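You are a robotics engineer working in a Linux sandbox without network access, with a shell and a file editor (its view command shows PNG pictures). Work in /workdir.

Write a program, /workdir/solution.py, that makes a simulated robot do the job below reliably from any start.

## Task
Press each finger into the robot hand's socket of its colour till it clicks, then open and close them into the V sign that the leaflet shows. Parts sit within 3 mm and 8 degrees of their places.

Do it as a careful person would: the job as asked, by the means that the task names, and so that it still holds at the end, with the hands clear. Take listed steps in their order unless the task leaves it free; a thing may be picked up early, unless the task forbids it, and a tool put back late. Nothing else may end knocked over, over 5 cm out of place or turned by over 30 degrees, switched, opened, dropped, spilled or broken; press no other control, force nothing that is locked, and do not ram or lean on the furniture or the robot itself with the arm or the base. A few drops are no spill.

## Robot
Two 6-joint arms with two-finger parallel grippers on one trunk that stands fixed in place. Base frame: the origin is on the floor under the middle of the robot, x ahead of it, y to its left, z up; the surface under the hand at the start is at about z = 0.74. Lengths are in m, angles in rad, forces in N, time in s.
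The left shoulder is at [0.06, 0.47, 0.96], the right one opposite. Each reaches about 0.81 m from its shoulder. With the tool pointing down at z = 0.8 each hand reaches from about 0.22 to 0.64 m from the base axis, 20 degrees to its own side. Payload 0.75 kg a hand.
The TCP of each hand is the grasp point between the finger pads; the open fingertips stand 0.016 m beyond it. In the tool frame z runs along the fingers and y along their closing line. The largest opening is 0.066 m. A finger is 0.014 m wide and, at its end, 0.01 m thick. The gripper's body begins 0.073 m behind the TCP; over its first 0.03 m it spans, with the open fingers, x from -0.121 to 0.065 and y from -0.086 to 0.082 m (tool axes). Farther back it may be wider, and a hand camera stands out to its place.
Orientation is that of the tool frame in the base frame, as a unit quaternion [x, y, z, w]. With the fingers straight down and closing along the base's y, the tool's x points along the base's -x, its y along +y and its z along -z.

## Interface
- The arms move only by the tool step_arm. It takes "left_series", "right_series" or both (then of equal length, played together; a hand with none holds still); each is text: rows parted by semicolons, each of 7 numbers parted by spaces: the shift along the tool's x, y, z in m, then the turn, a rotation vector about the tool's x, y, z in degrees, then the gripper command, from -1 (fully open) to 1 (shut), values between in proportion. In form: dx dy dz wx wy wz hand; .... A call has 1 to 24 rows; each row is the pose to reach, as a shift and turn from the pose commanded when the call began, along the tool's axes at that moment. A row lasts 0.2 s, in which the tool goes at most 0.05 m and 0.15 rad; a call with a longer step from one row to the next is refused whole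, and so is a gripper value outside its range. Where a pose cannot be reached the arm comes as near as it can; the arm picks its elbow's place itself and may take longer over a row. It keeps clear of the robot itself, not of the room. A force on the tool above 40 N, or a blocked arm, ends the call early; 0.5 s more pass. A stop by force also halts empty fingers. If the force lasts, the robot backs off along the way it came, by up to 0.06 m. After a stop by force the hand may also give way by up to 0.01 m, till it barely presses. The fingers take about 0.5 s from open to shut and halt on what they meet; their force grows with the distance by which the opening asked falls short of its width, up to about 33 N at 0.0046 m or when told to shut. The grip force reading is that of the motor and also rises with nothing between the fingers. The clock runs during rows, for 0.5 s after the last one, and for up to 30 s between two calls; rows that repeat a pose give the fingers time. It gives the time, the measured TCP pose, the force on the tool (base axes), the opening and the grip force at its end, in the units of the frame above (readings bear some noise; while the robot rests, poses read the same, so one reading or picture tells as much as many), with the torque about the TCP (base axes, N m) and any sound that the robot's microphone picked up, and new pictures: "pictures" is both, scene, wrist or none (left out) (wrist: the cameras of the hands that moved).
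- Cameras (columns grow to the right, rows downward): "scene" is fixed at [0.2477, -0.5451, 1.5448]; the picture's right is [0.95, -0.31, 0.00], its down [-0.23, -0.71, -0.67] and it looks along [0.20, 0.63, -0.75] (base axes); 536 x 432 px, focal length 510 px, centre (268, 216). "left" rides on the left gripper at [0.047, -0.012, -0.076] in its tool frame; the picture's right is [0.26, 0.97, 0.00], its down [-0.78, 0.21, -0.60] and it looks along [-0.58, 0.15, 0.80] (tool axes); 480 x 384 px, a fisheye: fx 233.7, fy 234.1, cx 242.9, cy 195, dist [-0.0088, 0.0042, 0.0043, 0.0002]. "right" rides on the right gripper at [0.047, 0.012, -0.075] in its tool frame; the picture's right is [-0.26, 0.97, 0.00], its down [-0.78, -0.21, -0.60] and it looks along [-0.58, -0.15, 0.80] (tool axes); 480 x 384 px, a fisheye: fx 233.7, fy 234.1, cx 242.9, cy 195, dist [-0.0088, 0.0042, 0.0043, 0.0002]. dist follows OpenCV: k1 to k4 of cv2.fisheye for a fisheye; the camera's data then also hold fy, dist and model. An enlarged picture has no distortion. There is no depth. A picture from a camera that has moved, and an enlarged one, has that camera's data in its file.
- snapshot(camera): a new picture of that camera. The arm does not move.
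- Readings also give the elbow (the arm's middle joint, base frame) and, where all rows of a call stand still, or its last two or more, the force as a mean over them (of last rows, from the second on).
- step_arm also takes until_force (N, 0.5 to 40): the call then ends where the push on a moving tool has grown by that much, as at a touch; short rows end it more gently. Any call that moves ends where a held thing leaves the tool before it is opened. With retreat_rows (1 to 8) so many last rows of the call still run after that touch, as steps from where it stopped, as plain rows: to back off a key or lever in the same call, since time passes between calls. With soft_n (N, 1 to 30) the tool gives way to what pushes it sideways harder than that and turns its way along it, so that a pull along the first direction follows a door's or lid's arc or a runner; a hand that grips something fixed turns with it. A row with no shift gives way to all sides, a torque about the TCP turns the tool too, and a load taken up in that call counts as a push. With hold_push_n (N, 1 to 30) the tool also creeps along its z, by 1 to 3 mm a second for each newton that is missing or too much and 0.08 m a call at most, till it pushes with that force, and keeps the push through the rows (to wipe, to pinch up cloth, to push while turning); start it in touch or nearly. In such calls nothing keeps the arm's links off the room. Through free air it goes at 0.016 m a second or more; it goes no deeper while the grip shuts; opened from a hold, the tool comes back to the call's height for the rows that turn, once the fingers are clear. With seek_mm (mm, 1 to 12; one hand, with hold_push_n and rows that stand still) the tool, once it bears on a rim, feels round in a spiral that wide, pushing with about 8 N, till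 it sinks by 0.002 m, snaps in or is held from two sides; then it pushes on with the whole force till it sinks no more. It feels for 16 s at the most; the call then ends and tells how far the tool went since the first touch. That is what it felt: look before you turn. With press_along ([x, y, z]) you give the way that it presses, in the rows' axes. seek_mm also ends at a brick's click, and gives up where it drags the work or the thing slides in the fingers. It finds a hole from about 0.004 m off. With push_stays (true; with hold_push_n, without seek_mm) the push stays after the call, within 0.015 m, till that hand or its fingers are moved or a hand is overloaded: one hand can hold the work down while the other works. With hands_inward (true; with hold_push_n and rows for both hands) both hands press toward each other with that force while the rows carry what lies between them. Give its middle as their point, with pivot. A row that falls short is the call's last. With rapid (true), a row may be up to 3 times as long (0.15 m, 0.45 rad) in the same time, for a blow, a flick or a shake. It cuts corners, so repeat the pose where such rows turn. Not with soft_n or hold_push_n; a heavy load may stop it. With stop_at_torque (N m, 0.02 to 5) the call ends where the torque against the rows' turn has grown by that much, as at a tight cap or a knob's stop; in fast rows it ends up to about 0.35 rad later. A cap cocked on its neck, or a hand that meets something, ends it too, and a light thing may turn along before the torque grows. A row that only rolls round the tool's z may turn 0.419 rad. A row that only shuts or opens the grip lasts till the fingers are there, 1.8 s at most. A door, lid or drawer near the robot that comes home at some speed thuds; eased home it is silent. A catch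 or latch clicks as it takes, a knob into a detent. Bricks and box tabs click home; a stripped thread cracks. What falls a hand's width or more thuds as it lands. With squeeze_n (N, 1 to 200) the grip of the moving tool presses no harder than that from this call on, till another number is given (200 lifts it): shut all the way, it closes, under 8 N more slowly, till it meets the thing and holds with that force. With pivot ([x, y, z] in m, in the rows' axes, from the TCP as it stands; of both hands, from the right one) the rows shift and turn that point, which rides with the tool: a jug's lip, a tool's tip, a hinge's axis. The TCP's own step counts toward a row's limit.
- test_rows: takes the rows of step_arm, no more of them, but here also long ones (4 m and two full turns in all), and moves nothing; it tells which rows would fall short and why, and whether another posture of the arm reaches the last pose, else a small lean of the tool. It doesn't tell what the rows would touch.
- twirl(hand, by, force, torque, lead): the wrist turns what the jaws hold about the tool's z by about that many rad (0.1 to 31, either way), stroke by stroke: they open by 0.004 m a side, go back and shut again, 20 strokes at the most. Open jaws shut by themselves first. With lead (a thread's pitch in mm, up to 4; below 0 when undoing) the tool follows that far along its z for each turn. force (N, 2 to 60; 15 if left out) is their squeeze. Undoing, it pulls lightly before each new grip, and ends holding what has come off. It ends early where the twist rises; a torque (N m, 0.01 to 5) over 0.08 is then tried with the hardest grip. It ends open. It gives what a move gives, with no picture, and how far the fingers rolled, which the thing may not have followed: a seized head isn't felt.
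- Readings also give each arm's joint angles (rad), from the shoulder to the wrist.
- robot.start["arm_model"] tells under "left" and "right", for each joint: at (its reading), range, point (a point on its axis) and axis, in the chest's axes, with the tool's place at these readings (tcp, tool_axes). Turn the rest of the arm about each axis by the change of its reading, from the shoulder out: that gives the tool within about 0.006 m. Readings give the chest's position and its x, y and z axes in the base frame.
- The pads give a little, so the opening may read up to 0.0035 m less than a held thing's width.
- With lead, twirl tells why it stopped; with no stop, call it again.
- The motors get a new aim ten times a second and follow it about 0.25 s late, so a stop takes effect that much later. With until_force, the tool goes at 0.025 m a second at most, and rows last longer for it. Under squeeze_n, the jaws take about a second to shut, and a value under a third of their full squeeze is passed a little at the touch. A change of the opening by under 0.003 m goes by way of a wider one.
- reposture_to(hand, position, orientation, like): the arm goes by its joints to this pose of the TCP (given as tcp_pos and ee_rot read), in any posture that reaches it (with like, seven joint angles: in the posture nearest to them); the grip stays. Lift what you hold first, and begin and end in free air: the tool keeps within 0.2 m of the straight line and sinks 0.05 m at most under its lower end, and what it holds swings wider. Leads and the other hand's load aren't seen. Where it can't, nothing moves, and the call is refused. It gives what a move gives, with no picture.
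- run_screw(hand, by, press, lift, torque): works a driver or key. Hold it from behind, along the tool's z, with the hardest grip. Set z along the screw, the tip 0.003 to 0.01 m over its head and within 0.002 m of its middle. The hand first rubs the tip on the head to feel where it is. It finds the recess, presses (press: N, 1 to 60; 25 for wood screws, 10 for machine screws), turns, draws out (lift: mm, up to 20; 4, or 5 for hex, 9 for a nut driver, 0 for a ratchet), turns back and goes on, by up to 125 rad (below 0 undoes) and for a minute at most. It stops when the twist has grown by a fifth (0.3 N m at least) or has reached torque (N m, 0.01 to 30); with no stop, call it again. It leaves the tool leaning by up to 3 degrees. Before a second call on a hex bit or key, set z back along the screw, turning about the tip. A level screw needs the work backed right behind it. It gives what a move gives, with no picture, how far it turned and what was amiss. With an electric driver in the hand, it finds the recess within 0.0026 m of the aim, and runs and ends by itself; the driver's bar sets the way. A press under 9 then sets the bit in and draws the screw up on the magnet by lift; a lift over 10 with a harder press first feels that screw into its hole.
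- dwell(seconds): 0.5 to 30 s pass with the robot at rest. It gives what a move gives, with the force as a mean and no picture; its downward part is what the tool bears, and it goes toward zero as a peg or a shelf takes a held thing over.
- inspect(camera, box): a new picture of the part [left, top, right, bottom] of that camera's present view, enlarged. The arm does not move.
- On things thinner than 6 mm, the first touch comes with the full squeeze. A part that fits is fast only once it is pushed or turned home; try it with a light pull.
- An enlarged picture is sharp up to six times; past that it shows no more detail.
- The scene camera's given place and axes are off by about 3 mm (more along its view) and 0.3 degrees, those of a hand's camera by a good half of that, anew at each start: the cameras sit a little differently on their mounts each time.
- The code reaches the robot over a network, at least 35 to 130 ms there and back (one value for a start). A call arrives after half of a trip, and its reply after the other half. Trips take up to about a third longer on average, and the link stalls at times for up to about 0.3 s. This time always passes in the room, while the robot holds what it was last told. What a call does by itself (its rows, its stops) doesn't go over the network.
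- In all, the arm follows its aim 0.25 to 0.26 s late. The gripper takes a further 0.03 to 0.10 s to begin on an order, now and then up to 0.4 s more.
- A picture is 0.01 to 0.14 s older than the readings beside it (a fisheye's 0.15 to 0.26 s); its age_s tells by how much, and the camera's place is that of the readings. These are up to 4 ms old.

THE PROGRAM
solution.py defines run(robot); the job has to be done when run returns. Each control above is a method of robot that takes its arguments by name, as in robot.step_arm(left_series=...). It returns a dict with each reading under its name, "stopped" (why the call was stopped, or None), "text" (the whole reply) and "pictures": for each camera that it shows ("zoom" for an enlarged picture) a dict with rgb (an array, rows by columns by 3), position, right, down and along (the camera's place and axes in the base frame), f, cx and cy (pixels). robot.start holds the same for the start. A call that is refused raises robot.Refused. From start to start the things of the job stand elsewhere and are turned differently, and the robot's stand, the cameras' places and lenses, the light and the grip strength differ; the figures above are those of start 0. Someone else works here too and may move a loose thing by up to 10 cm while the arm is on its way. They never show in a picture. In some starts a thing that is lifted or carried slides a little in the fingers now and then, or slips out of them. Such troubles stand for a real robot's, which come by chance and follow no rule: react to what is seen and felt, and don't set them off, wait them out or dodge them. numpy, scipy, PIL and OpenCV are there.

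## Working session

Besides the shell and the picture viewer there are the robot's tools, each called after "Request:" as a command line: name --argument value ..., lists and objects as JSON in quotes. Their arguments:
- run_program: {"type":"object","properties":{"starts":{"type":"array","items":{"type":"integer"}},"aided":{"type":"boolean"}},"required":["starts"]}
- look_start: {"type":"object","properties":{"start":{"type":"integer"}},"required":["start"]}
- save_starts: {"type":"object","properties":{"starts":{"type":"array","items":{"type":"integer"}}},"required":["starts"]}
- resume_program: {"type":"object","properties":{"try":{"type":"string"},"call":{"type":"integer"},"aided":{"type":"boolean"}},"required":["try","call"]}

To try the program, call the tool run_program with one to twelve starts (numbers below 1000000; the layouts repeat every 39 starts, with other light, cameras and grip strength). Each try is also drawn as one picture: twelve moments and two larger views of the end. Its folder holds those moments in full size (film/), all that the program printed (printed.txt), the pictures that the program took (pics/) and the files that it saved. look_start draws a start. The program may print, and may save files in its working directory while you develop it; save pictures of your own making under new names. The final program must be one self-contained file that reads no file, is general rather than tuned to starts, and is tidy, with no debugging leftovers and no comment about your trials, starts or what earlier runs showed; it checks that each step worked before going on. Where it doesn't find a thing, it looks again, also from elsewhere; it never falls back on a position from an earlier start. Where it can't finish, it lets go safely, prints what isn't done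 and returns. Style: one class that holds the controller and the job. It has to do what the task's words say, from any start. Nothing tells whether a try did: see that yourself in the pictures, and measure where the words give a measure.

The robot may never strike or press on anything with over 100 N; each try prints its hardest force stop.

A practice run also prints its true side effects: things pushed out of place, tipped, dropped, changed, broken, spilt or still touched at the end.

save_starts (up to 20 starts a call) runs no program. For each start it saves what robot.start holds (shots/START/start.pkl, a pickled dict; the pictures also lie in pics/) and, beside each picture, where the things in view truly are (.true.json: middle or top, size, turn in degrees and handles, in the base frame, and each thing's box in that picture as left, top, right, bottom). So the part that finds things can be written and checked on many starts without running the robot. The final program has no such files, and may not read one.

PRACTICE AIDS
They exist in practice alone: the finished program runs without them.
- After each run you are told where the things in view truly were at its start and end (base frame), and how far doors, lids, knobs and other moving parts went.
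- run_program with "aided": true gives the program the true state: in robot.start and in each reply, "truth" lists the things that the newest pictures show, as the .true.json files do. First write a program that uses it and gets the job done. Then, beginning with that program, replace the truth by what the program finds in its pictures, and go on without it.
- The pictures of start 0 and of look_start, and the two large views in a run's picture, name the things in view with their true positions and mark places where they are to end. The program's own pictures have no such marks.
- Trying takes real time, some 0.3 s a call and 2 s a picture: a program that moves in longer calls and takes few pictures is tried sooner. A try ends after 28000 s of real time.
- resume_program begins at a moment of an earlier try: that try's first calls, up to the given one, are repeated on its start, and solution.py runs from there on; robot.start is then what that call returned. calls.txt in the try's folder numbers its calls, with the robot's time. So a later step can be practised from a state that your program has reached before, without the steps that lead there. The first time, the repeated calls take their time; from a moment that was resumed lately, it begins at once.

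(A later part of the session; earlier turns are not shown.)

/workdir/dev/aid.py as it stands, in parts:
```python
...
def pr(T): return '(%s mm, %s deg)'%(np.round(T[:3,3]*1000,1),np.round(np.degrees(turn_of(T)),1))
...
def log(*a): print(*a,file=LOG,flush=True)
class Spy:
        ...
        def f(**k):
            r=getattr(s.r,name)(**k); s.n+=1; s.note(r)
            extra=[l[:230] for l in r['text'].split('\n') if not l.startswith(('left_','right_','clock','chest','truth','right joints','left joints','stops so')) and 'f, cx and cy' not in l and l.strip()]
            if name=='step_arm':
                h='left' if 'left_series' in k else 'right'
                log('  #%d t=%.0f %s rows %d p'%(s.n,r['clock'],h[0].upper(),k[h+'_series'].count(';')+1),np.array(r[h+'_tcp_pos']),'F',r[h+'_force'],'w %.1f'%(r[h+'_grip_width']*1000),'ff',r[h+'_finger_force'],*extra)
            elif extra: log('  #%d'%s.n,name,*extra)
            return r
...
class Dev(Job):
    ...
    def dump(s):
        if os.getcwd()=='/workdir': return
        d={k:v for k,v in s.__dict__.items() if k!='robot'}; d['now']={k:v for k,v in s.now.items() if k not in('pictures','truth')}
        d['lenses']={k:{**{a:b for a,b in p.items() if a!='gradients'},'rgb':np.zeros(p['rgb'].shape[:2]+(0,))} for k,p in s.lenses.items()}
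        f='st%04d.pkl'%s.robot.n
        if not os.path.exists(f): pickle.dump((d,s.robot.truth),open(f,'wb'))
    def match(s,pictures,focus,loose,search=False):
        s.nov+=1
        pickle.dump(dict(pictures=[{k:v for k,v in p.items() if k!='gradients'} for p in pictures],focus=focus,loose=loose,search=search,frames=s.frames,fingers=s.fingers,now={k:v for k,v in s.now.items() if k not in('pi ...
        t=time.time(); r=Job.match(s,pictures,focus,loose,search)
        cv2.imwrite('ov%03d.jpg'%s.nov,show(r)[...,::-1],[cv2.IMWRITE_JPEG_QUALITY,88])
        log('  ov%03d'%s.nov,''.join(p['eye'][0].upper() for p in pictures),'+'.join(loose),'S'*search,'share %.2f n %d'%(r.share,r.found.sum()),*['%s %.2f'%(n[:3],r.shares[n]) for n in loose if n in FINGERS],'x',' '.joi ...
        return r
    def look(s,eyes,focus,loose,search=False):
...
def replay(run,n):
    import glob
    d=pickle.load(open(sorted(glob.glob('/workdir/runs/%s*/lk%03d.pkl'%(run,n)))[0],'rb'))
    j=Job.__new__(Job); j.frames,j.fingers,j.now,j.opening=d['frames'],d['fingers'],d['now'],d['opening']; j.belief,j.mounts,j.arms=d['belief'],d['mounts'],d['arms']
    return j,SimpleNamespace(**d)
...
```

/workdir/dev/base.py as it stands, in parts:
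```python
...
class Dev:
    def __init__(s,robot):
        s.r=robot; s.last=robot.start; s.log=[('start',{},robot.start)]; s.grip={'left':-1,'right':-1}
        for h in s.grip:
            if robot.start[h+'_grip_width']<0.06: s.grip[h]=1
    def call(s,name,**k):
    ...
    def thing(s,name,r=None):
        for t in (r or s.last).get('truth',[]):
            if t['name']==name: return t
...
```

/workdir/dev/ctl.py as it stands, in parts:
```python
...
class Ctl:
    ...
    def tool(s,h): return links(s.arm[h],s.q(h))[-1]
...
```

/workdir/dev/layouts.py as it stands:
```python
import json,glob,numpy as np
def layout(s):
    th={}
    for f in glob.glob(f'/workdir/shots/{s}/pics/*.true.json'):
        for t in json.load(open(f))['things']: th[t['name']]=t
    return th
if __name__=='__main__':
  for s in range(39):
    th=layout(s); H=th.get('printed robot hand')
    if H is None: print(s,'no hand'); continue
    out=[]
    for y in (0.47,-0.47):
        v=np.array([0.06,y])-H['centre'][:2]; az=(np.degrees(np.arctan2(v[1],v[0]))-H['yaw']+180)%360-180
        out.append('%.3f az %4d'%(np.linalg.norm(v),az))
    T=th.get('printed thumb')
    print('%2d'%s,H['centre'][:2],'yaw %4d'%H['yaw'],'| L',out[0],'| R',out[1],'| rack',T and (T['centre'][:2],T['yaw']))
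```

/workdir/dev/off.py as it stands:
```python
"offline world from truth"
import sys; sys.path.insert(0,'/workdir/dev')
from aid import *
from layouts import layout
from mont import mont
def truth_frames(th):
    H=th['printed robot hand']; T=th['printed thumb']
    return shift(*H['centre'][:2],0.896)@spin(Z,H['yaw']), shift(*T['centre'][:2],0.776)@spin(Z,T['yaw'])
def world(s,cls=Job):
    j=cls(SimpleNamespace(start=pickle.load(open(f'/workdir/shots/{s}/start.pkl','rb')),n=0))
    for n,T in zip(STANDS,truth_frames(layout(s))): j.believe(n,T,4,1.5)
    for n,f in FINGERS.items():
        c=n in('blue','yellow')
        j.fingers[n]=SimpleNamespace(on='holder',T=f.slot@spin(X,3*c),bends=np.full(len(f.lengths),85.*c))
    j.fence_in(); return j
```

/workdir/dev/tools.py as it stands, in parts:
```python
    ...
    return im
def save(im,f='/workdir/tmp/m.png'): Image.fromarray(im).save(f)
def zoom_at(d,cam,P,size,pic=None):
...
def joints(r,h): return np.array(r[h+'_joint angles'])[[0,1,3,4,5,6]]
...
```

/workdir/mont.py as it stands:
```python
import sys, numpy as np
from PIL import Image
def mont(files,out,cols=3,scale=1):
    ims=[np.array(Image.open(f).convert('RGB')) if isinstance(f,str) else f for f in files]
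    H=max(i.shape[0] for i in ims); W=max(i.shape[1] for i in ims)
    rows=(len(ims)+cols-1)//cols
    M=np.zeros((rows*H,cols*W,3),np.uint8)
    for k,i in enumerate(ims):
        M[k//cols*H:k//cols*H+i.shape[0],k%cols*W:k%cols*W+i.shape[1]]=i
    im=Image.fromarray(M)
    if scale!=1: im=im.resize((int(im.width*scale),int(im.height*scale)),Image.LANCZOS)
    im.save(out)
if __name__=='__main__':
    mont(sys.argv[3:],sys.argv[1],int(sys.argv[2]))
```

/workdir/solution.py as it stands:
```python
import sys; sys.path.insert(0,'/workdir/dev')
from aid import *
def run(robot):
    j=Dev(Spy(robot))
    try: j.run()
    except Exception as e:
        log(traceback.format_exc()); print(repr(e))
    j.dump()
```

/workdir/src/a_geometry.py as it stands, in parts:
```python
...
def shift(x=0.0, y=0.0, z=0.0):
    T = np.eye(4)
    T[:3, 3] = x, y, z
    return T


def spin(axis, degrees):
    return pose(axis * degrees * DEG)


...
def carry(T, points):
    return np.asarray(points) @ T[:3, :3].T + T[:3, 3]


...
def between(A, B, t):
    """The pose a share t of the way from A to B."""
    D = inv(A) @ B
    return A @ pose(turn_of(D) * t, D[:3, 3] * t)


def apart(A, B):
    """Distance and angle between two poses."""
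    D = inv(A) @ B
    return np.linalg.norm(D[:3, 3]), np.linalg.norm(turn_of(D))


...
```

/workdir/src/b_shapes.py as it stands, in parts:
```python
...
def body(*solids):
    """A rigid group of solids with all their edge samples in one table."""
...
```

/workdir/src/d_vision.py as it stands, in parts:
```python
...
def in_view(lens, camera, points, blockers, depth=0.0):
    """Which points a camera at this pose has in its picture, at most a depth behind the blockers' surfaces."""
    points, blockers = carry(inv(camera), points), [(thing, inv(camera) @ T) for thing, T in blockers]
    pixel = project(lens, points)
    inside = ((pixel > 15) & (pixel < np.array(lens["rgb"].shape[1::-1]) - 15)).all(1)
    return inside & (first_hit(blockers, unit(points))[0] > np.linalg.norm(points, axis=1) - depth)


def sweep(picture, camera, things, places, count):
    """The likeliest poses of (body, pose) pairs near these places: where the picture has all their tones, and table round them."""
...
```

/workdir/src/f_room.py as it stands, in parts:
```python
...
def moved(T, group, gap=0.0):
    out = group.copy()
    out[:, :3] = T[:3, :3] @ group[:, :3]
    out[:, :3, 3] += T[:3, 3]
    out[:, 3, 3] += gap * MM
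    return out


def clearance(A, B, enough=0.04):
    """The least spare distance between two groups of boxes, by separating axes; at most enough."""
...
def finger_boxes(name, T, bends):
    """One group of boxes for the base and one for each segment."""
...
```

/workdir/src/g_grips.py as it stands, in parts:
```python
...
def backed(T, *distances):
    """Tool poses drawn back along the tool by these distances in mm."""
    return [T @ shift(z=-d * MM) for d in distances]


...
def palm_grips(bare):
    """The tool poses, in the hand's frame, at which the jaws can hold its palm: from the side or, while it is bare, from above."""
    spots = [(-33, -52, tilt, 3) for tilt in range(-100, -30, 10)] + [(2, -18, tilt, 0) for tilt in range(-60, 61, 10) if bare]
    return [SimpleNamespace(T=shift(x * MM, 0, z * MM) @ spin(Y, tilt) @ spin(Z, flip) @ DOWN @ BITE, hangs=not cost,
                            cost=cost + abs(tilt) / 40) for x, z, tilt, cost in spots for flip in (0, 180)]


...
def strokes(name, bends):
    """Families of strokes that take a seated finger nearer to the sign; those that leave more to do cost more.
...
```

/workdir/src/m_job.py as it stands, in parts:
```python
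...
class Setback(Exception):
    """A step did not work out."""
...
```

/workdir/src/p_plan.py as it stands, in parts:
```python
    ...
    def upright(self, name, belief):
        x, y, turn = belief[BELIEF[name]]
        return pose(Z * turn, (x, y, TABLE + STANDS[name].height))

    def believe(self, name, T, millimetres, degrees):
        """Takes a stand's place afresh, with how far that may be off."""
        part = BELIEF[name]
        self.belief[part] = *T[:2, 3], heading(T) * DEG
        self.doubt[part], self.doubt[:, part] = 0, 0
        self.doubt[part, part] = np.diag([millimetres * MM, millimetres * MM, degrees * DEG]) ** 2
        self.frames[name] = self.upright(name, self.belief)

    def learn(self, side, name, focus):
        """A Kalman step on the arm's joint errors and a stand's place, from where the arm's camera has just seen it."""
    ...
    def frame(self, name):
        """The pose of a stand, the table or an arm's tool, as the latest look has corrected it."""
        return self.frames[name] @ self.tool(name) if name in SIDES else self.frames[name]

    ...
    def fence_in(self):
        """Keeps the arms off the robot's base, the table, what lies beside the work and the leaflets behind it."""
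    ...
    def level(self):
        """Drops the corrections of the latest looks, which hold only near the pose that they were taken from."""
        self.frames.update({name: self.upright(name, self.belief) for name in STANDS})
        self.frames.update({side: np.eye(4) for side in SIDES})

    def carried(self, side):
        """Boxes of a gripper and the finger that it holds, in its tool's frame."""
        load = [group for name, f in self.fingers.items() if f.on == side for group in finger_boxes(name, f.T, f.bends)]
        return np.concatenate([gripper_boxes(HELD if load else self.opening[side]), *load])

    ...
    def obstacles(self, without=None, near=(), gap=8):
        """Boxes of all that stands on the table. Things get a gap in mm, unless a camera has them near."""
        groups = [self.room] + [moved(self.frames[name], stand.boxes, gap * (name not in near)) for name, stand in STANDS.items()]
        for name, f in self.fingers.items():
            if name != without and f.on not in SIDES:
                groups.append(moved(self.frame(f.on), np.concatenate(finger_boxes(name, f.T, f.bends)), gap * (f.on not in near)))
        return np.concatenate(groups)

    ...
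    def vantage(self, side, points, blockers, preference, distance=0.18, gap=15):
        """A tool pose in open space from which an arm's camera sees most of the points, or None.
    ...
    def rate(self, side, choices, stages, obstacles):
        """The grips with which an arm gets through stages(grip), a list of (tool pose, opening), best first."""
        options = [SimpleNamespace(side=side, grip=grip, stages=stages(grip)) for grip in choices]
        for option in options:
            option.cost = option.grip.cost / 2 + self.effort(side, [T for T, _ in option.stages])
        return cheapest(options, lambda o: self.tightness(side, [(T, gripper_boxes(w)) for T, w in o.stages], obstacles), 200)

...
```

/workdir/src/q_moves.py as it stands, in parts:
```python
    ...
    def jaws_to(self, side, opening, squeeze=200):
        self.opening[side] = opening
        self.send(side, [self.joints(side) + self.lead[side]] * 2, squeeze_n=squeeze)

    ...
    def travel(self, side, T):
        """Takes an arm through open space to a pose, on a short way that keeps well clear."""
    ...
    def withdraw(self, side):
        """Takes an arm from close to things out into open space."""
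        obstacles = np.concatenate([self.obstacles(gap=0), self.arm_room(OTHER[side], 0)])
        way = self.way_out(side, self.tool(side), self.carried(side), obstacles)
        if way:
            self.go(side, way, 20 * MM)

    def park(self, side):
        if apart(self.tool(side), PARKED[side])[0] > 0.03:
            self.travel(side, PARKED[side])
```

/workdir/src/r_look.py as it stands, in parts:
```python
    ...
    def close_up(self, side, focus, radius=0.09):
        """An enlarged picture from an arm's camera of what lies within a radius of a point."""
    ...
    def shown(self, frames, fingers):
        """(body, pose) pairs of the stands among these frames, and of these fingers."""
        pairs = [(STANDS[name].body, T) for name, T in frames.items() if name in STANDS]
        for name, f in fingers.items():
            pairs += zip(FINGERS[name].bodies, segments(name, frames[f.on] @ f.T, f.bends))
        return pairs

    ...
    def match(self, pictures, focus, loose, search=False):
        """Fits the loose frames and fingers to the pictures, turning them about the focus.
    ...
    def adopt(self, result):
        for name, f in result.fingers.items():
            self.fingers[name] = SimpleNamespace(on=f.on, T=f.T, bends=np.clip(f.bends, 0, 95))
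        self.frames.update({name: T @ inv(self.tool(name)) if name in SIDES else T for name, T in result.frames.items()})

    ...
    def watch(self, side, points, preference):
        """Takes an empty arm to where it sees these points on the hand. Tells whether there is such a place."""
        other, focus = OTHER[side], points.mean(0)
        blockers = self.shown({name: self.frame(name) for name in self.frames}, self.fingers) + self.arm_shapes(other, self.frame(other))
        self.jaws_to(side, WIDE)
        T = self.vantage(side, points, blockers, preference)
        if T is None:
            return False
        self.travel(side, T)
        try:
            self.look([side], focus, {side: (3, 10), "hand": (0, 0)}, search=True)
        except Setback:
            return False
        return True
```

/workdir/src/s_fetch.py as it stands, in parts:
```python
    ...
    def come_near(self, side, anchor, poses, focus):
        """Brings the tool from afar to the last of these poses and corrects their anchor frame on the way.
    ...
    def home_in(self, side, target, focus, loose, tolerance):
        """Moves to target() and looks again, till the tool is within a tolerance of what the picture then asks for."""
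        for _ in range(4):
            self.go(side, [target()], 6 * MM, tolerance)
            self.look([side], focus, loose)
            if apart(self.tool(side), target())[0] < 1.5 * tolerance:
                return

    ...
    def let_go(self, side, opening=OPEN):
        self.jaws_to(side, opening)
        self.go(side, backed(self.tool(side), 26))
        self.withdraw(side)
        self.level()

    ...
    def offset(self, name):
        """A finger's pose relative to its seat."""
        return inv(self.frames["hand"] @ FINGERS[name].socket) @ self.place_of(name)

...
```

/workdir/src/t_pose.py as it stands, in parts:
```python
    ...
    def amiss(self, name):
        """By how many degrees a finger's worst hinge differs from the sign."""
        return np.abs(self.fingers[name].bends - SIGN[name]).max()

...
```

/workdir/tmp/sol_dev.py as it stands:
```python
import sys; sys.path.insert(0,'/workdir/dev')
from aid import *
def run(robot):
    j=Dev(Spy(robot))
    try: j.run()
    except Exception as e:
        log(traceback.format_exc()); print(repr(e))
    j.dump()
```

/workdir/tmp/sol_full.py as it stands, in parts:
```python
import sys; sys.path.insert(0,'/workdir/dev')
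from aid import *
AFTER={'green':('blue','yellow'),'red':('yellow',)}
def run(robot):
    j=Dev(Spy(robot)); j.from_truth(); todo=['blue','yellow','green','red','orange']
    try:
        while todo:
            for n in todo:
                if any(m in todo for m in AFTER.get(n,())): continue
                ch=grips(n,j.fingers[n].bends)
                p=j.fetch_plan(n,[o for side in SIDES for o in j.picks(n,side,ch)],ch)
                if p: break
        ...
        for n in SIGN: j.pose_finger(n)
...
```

```bash
cd /workdir; grep -n "self.ground\|shunned\|NoWay\|HOPELESS\|LIMIT\|AJAR\|wound\|def let_go\|limit=np.inf\|self.check_hold(name)$\|nearest in\|102" src/*.py | cut -c1-170; grep -n "move_hand\|def route\|def stroke_plan" dev/aid.py | cut -c1-250
```

```text
src/g_grips.py:5:SHUT, HELD, OPEN, AJAR, WIDE = 0.0, 15 * MM, 29 * MM, 48 * MM, 66 * MM
src/g_grips.py:8:CLOSED, SLACK, LIMIT = 86.5, 5, 8
src/g_grips.py:160:    elif goal[1] == CLOSED and abs(tip - CLOSED) < (LIMIT if base > 62 else SLACK - 1):
src/m_job.py:5:PASS, HOPELESS = 2.0, 24.0
src/m_job.py:27:class NoWay(Setback):
src/m_job.py:52:        self.room = moved(shift(z=TABLE), boxes((-300, 900, -900, 900, -100, 102), (220, 900, -900, 900, 0, 220)))
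src/m_job.py:59:        self.heard, self.clicked, self.ground, self.shunned = [], set(), [], []
src/p_plan.py:58:        self.ground += [carry(self.frames["hand"], corners * [0.07, 0.062, 0]),
src/p_plan.py:60:        xy = np.vstack(self.ground) / MM
src/p_plan.py:64:            (-300, 185, -900, 900, 0, 102), (230, 900, left, 900, 0, 80), (230, 900, -900, right, 0, 90),
src/p_plan.py:95:            3 * np.exp(-((joints - shunned) ** 2).sum(-1) / 0.35 ** 2) for arm, shunned in self.shunned if arm == side)
src/p_plan.py:178:    def route(self, name, limit=np.inf):
src/p_plan.py:210:    def stroke_plan(self, name, limit=np.inf):
src/q_moves.py:73:        for nearest in min(0.32, *poses[:, 0, 3]) - np.array([0.01, 0.04, 0.08]):
src/q_moves.py:84:        self.shunned.append((side, ends[1]))
src/s_fetch.py:51:    def let_go(self, side, opening=OPEN):
src/s_fetch.py:64:        self.check_hold(name)
src/s_fetch.py:70:        self.check_hold(name)
src/s_fetch.py:73:        self.check_hold(name)
src/s_fetch.py:90:        self.check_hold(name)
src/s_fetch.py:155:        raise NoWay("no way to set the %s finger in" % name)
src/t_pose.py:25:        change, lost, wound = (family.goal - bends) / left, 0.0, 0.0
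src/t_pose.py:28:            step, hand = np.clip(0.55 * (left - wound) + 0.5 * MM, MM, 9 * MM), self.frames["hand"]
src/t_pose.py:36:            lost, wound = lost + lag, max(wound / 2 + lag, 0)
src/t_pose.py:55:        if self.amiss(name) > LIMIT:
src/t_pose.py:56:            raise NoWay("no way to bring the %s finger into the sign" % name)
92:    def route(s,name,*a):
94:    def stroke_plan(s,name,*a):
108:traced(Dev,['travel','withdraw','park','come_near','home_in','take','check_hold','let_go','pick','pass_on','set_in','press','release','stroke','pose_finger','watch','recognise','search','locate','revisit','regroup','move_hand','foresee'])
```

```bash
cd /workdir; cat > tmp/ed.py <<'E'
def sub(p,a,b):
    p='/workdir/src/'+p; s=open(p).read(); assert s.count(a)==1,(p,a,s.count(a)); open(p,'w').write(s.replace(a,b))
E
cp solution.py tmp/sol_dev.py
cat > src/r_survey.py <<'E'

    # ------------------------------------------------------------ finding the stands

    def middle(self, name):
        return carry(self.frames[name], -Z * STANDS[name].height / 2)

    def recognise(self, side, name, anew=False):
        """Takes a close look at a stand, which may be turned half round from what is believed. Tells whether it is there."""
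        T, focus, results = self.frames[name], self.middle(name), []
        picture = self.close_up(side, focus, 0.135)
        for turn in (0, 180):
            self.frames[name] = T @ spin(Z, turn)
            results.append(self.match([picture], focus, {name: (4, 12)}, True))
        best = max(results, key=lambda result: result.score)
        if best.share > SURE:
            if anew or best is results[1]:
                self.believe(name, best.frames[name], 40, 10)
            self.adopt(best)
            self.learn(side, name, focus)
        self.level()
        return best.share > SURE

    def search(self, side, name):
        """Searches all that an arm's camera now sees for a stand. Tells whether it is there."""
        picture = {**self.robot.snapshot(camera=side)["pictures"][side], "eye": side}
        camera, height = self.frame(side) @ self.mounts[side], STANDS[name].height
        things = self.shown({name: np.eye(4)}, {finger: f for finger, f in self.fingers.items() if f.on == name})
        spots = np.array(list(itertools.product(np.arange(0.25, 0.7, 0.1), np.arange(-0.4, 0.41, 0.1), [TABLE + height])))
        places = [shift(*spot) @ spin(Z, turn) for spot in spots[in_view(picture, camera, spots - Z * height / 2, [])]
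                  for turn in range(0, 360, 15)]
        for self.frames[name] in sweep(picture, camera, things, places, 25):
            result = self.match([picture], self.middle(name), {name: (4, 10)}, True)
            self.frames[name] = result.frames[name]
            if result.share > 0.5 and result.score > 10 and self.recognise(side, name, anew=True):
                return True
        self.level()
        return False

    def locate(self, name):
        """Finds a stand: from where the nearer arm is, else from one lookout after another."""
        sides = SIDES if self.frames[name][1, 3] > 0 else SIDES[::-1]
        if self.search(sides[0], name):
            return
        for side in sides:
            mirror = np.diag([1, 1 if side == "left" else -1, 1, 1])
            self.park(OTHER[side])
            for lookout in LOOKOUTS:
                self.travel(side, mirror @ lookout @ mirror)
                if self.search(side, name):
                    return
        raise Setback("the %s is nowhere to be seen" % name)

    def revisit(self, side, name):
        """Takes an arm to a good view of a stand. Tells whether it is still there."""
        self.park(OTHER[side])
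        points = carry(self.frames[name], STANDS[name].body.point[::40])
        T = self.vantage(side, points, [], lambda rays: 3 * np.abs(rays[:, 2] + 0.75), 0.28, 45)
        if T is not None:
            self.travel(side, T)
        return T is not None and self.recognise(side, name)

    def find(self, name):
        """Makes sure of a stand's place, and searches for it if it has gone."""
        if not self.revisit(SIDES[int(self.frames[name][1, 3] < 0)], name):
            self.locate(name)
            self.fence_in()

    def survey(self):
        """Finds both stands and lets each arm see both, which also shows how far its joints read wrong."""
        for side in SIDES:
            self.jaws_to(side, WIDE)
        for name in STANDS:
            self.locate(name)
        self.fence_in()
        self.revisit("left", "holder")
        self.revisit("right", "hand")
E
cat > src/p_plan2.py <<'E'

    def hold_for(self, place):
        """The best way to hold the hand's palm and move it to a place, or None."""
        options, here = {}, self.frames["hand"]
        choices = palm_grips(all(f.on != "hand" for f in self.fingers.values()))
        for self.frames["hand"] in place, between(here, place, 0.5), here:
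            for side in set(SIDES) - {f.on for f in self.fingers.values()}:
                for option in self.rate(side, choices, lambda grip: [(T, AJAR) for T in backed(self.frames["hand"] @ grip.T, 0, 40)],
                                        self.obstacles(near=["hand"])):
                    options.setdefault((side, id(option.grip)), []).append(option)
        return min((max(found, key=lambda o: o.total) for found in options.values() if len(found) == 3),
                   key=lambda o: o.total, default=None)

    def rehearsal(self, order):
        """What is left of the job with this order of fingers: (planner, usual cost, finger, all fingers' states before)."""
        fingers, steps = dict(self.fingers), []
        for name in order:
            if name not in self.clicked:
                steps.append((self.route, 6.5, name, fingers))
                fingers = {**fingers, name: SimpleNamespace(on="hand", T=FINGERS[name].socket, bends=fingers[name].bends)}
        for name in SIGN:
            while np.abs(fingers[name].bends - SIGN[name]).max() > LIMIT:
                steps.append((self.stroke_plan, 3, name, fingers))
                bends = strokes(name, fingers[name].bends)[0].goal
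                fingers = {**fingers, name: SimpleNamespace(on="hand", T=FINGERS[name].socket, bends=bends)}
        return steps

    def other_places(self):
        """Free places for the hand near where it stands, each with a cost for taking it there."""
        here, places = self.frames["hand"], []
        in_the_way = np.concatenate([self.room[:-1], moved(self.frames["holder"], HOLDER_BOXES, 15)])
        for distance, way, turn in itertools.product((0, 0.04, 0.09, 0.14, 0.19), range(0, 360, 45), (0, -14, 14, -25, 25, -50, 50)):
            T = shift(*distance * spin(Z, way)[:3, 0]) @ here @ spin(Z, turn)
            away, turned = apart(here @ self.way_home, T)
            if (distance or turn and not way) and min(0.37, here[0, 3]) <= T[0, 3] and all(
                    clearance(moved(between(here, T, t), HAND_BOXES), in_the_way) > min(clearance(moved(here, HAND_BOXES), in_the_way), 0) - MM
                    for t in (0.3, 0.6, 1)):
                places.append((2.5 + distance / 0.06 + abs(turn) / 40 + 6 * (away > 0.043 or turned > 26 * DEG), T))
        return sorted(places, key=lambda place: place[0])

    def foresee(self):
        """The place for the hand and the order of the fingers with which the arms get through the job most easily."""
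        def excess(steps, total, known):
            def key(step):
                return step[2], *((f.on, *f.bends) for f in step[3].values())

            for step in sorted(steps, key=lambda step: -stumbles.get(key(step), 0)):
                planner, usual, name, self.fingers = step
                if key(step) not in known:
                    plan = planner(name, usual + best.total - cost)
                    known[key(step)] = max(plan.total - usual, 0) if plan else np.inf
                    stumbles[key(step)] = 0.7 * stumbles.get(key(step), 0) + min(known[key(step)], 3)
                total += known[key(step)]
                if total >= best.total:
                    break
            return total

        here, fingers, stumbles = self.frames["hand"], self.fingers, {}
        orders = [sorted(order, key=lambda name: fingers[name].on not in SIDES) for order in ORDERS]
        rehearsals = [self.rehearsal(order) for order in orders]
        best = SimpleNamespace(total=HOPELESS, place=here, order=orders[0])
        for cost, place in [(0, here)] + self.other_places():
            self.frames["hand"], self.fingers, known = here, fingers, {}
            if cost + 3.5 < best.total and (place is here or self.hold_for(place)):
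                self.frames["hand"] = place
                for order, steps in zip(orders, rehearsals):
                    total = excess(steps, cost, known) if cost + 1.5 < best.total else np.inf
                    if total < best.total:
                        best = SimpleNamespace(total=total, place=place, order=order)
                        log('   better %.1f'%total, pr(inv(here)@place), (place-here)[:2,3].round(2), order[0],order[3], ' '.join('%s %.1f'%(k[0][:2],v) for k,v in known.items() if v>0.2))
        self.frames["hand"], self.fingers = here, fingers
        return best
E
cat > src/u_run.py <<'E'

    # ------------------------------------------------------------ the whole job

    def move_hand(self, place):
        """Takes the hand by its palm to another place: just above the table if it hangs from the jaws, else sliding."""
        option, here = self.hold_for(place), self.frames["hand"]
        side, grip = option.side, option.grip
        self.park(OTHER[side])
        self.jaws_to(side, AJAR)
        self.come_near(side, "hand", backed(grip.T, 40), grip.T[:3, 3])
        for back in (30, 0):
            self.home_in(side, lambda: backed(self.frames["hand"] @ grip.T, back)[0], carry(here, grip.T[:3, 3]), {"hand": (1, 2)}, 1.2 * MM)
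        self.jaws_to(side, SHUT)
        if not 21 * MM < self.now[side + "_grip_width"] < 30 * MM:
            raise Setback("the grip on the hand failed")
        here, lift = self.upright("hand", self.belief), shift(z=7 * MM * grip.hangs)
        start, end = self.tool(side), place @ inv(here) @ self.tool(side)
        self.way_home = inv(place) @ here @ self.way_home
        for T in lift @ start, lift @ end, end:
            self.go(side, [T], 4 * MM, 2 * MM)
        self.believe("hand", place, 8, 4)
        self.let_go(side, AJAR)
        self.find("hand")

    def regroup(self):
        """Frees both arms and finds out afresh where things are."""
        for side in SIDES:
            held = [name for name, f in self.fingers.items() if f.on == side]
            if held and self.now[side + "_grip_width"] < 12 * MM:
                raise Setback("the %s finger is lost" % held[0])
            if held and np.linalg.norm(self.offset(held[0])[:3, 3]) < 22 * MM:
                self.go(side, [shift(z=26 * MM) @ self.tool(side)], 6 * MM)
            if not held and self.opening[side] == SHUT and self.now[side + "_grip_width"] > 5 * MM:
                self.let_go(side, OPEN if self.now[side + "_grip_width"] < 21 * MM else AJAR)
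            self.withdraw(side)
        self.level()
        for name in STANDS:
            self.find(name)

    def work(self):
        """Does what is left of the job. A step is left out only if no place for the hand allows them all."""
        plan = self.foresee()
        log('foresee', plan.total, plan.order, pr(inv(self.frames['hand'])@plan.place))
        if plan.place is not self.frames["hand"]:
            self.move_hand(plan.place)
        steps = [(self.fetch, name) for name in plan.order] + [(self.pose_finger, name) for name in SIGN]
        for step, name in steps:
            try:
                if (name in self.clicked) == (step == self.pose_finger):
                    step(name)
            except NoWay:
                if plan.total < HOPELESS:
                    raise

    def run(self):
        for _ in range(8):
            try:
                self.regroup() if self.ground else self.survey()
                self.work()
                break
            except Setback as trouble:
                print("Setback:", trouble)
                log('SETBACK', trouble)
                self.shunned.append((self.busy, self.joints(self.busy)))
        for side in SIDES:
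            self.park(side)
E
cat > tmp/t21.py <<'E'
import sys; sys.path.insert(0,'/workdir/dev')
from off import *
import resource
for s in eval(sys.argv[1]):
    j=world(s); t=time.time(); print('start',s,flush=True)
    b=j.foresee(); print('=> %d total %.1f %.0fs mem %d'%(s,b.total,time.time()-t,resource.getrusage(0).ru_maxrss/1000),flush=True)
E
cat > bak.sh <<'E'
#!/bin/bash
cd /workdir; for f in src/*.py; do echo "#### $f"; cat $f; done > tmp/sol_full.py
E
chmod +x bak.sh; ./bak.sh; wc -l tmp/sol_full.py; find runs -type f | sed 's/.*\///; s/[0-9]\+/N/' | sort | uniq -c | sort -rn | head -8
export OMP_NUM_THREADS=1 OPENBLAS_NUM_THREADS=1; timeout 300 python3 tmp/t21.py "[12]"
```

```text
1775 tmp/sol_full.py
   1815 ovN.jpg
   1814 lkN.pkl
    825 stN.pkl
     32 solution.py
     32 printed.txt
     32 film.png
     32 calls.txt
     21 ovN.png
start 12
   better 3.0 ([-0.  0.  0.] mm, [  0.   0. -14.] deg) [0. 0.] blue red 
=> 12 total 3.0 22s mem 441
```

```bash
cd /workdir; export OMP_NUM_THREADS=1 OPENBLAS_NUM_THREADS=1; python3 - <<'E'
import sys; sys.path.insert(0,'/workdir/tmp')
from ed import sub
open('/workdir/src/t_pose.py','a').write('''
    def review(self):
        """Measures, from two sides if it can, each seated finger's hinges and how deep it sits."""
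        seated = {name: self.fingers[name] for name in FINGERS if name in self.clicked}
        points = np.vstack([carry(T, thing.point[::60]) for thing, T in self.shown({"hand": self.frames["hand"]}, seated)[1:]])
        across = self.frames["hand"][:3, 0]
        for side in SIDES:
            self.park(side)
        eyes = [side for side in SIDES if self.watch(side, points, lambda rays: 4 * np.abs(np.abs(rays @ across) - 0.8))]
        if not eyes:
            raise Setback("no view of the sign")
        loose = {"hand": (1, 2), **{side: (0.5, 1.5) for side in eyes[1:]}, **{name: (0, (0, 0, 0.5), 3) for name in seated}}
        result = self.look(eyes, points.mean(0), loose)
        for name in seated:
            if result.shares[name] < 0.25 or self.offset(name)[2, 3] > 3 * MM:
                self.clicked.remove(name)
            else:
                self.fingers[name].T = FINGERS[name].socket
        self.level()
''')
sub('u_run.py','''    def regroup(self):
        """Frees both arms and finds out afresh where things are."""
        for side in SIDES:
            held = [name for name, f in self.fingers.items() if f.on == side]
            if held and self.now[side + "_grip_width"] < 12 * MM:
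                raise Setback("the %s finger is lost" % held[0])
            if held and np.linalg.norm(self.offset(held[0])[:3, 3]) < 22 * MM:
                self.go(side, [shift(z=26 * MM) @ self.tool(side)], 6 * MM)
            if not held and self.opening[side] == SHUT and self.now[side + "_grip_width"] > 5 * MM:
                self.let_go(side, OPEN if self.now[side + "_grip_width"] < 21 * MM else AJAR)
            self.withdraw(side)
        self.level()
''','''    def free(self, side):
        """Takes an arm out of whatever it was doing; it keeps hold only of a loose finger."""
        name, width = self.load(side), self.now[side + "_grip_width"]
        if name and np.linalg.norm(self.offset(name)[:3, 3]) < 22 * MM:
            self.go(side, [shift(z=26 * MM) @ self.tool(side)], 6 * MM)
        if not name and self.opening[side] == SHUT and width > 5 * MM:
            self.let_go(side, OPEN if width < 21 * MM else AJAR)
        self.withdraw(side)

    def regroup(self):
        """Frees both arms and finds out afresh where things are."""
        for side in sorted(SIDES, key=lambda side: side != self.busy):
            self.free(side)
        self.level()
''')
s=open('/workdir/src/u_run.py').read()
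s=s[:s.index('    def work(self):')]+'''    def undone(self):
        return ["the %s finger isn't %s" % (name, "as the sign shows it" if name in self.clicked else "in its socket")
                for name in FINGERS if name not in self.clicked or self.amiss(name) > LIMIT]

    def work(self):
        """Does what is left of the job. A step is left out only if no place for the hand allows them all."""
        def attempt(step, names):
            for name in names:
                try:
                    step(name)
                except NoWay:
                    if plan.total < HOPELESS:
                        raise

        plan = self.foresee()
        log('foresee', plan.total, plan.order, pr(inv(self.frames['hand'])@plan.place))
        if plan.place is not self.frames["hand"]:
            self.move_hand(plan.place)
        attempt(self.fetch, [name for name in plan.order if name not in self.clicked])
        for _ in range(2):
            attempt(self.pose_finger, [name for name in SIGN if name in self.clicked])
            self.review()
            if max(map(self.amiss, SIGN)) < SLACK + 1:
                break
        if self.undone() and plan.total < HOPELESS:
            raise Setback(self.undone()[0])

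    def run(self):
        for _ in range(8):
            try:
                self.regroup() if self.ground else self.survey()
                self.work()
                break
            except Setback as trouble:
                print("Setback:", trouble)
                log('SETBACK', trouble)
                self.shunned.append((self.busy, self.joints(self.busy)))
        for side in SIDES:
            try:
                self.free(side)
                self.park(side)
            except Setback as trouble:
                print("Setback:", trouble)
        print("Not done: " + "; ".join(self.undone()) if self.undone() else "The hand shows the V sign.")
'''
open('/workdir/src/u_run.py','w').write(s)
sub('p_plan.py','''    def carried(self, side):
        """Boxes of a gripper and the finger that it holds, in its tool's frame."""
        load = [group for name, f in self.fingers.items() if f.on == side for group in finger_boxes(name, f.T, f.bends)]
''','''    def load(self, side):
        """The finger that an arm holds, or None."""
        return next((name for name, f in self.fingers.items() if f.on == side), None)

    def carried(self, side):
        """Boxes of a gripper and the finger that it holds, in its tool's frame."""
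        name = self.load(side)
        load = finger_boxes(name, self.fingers[name].T, self.fingers[name].bends) if name else []
''')
s=open('/workdir/dev/aid.py').read()
s=s.replace("'move_hand','foresee'])","'move_hand','foresee','review'])")
# smaller look files
s=s.replace("pickle.dump(dict(pictures=[{k:v for k,v in p.items() if k!='gradients'} for p in pictures],","pickle.dump(dict(pictures=[{**{k:v for k,v in p.items() if k!='gradients'},'rgb':cv2.imencode('.jpg',p['rgb'],[1,96,cv2.IMWRITE_JPEG_SAMPLING_FACTOR,cv2.IMWRITE_JPEG_SAMPLING_FACTOR_444])[1]} for p in pictures],")
s=s.replace("    j=Job.__new__(Job); j.frames","    for p in d['pictures']:\n        if p['rgb'].ndim<3: p['rgb']=cv2.imdecode(p['rgb'],1)\n    j=Job.__new__(Job); j.frames")
open('/workdir/dev/aid.py','w').write(s)
E
python3 -c "
import sys; sys.path.insert(0,'dev')
from off import *
print(cv2.imencode('.jpg',np.zeros((50,50,3),np.uint8),[1,96,cv2.IMWRITE_JPEG_SAMPLING_FACTOR,cv2.IMWRITE_JPEG_SAMPLING_FACTOR_444])[1].shape)
j=world(3); print(j.carried('left').shape, j.undone())"; ./bak.sh; find runs -name 'lk*.pkl' -delete; du -sh runs
```

```text
(714,)
(22, 4, 4) ["the blue finger isn't in its socket", "the red finger isn't in its socket", "the orange finger isn't in its socket", "the green finger isn't in its socket", "the yellow finger isn't in its socket"]
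249M	runs
```

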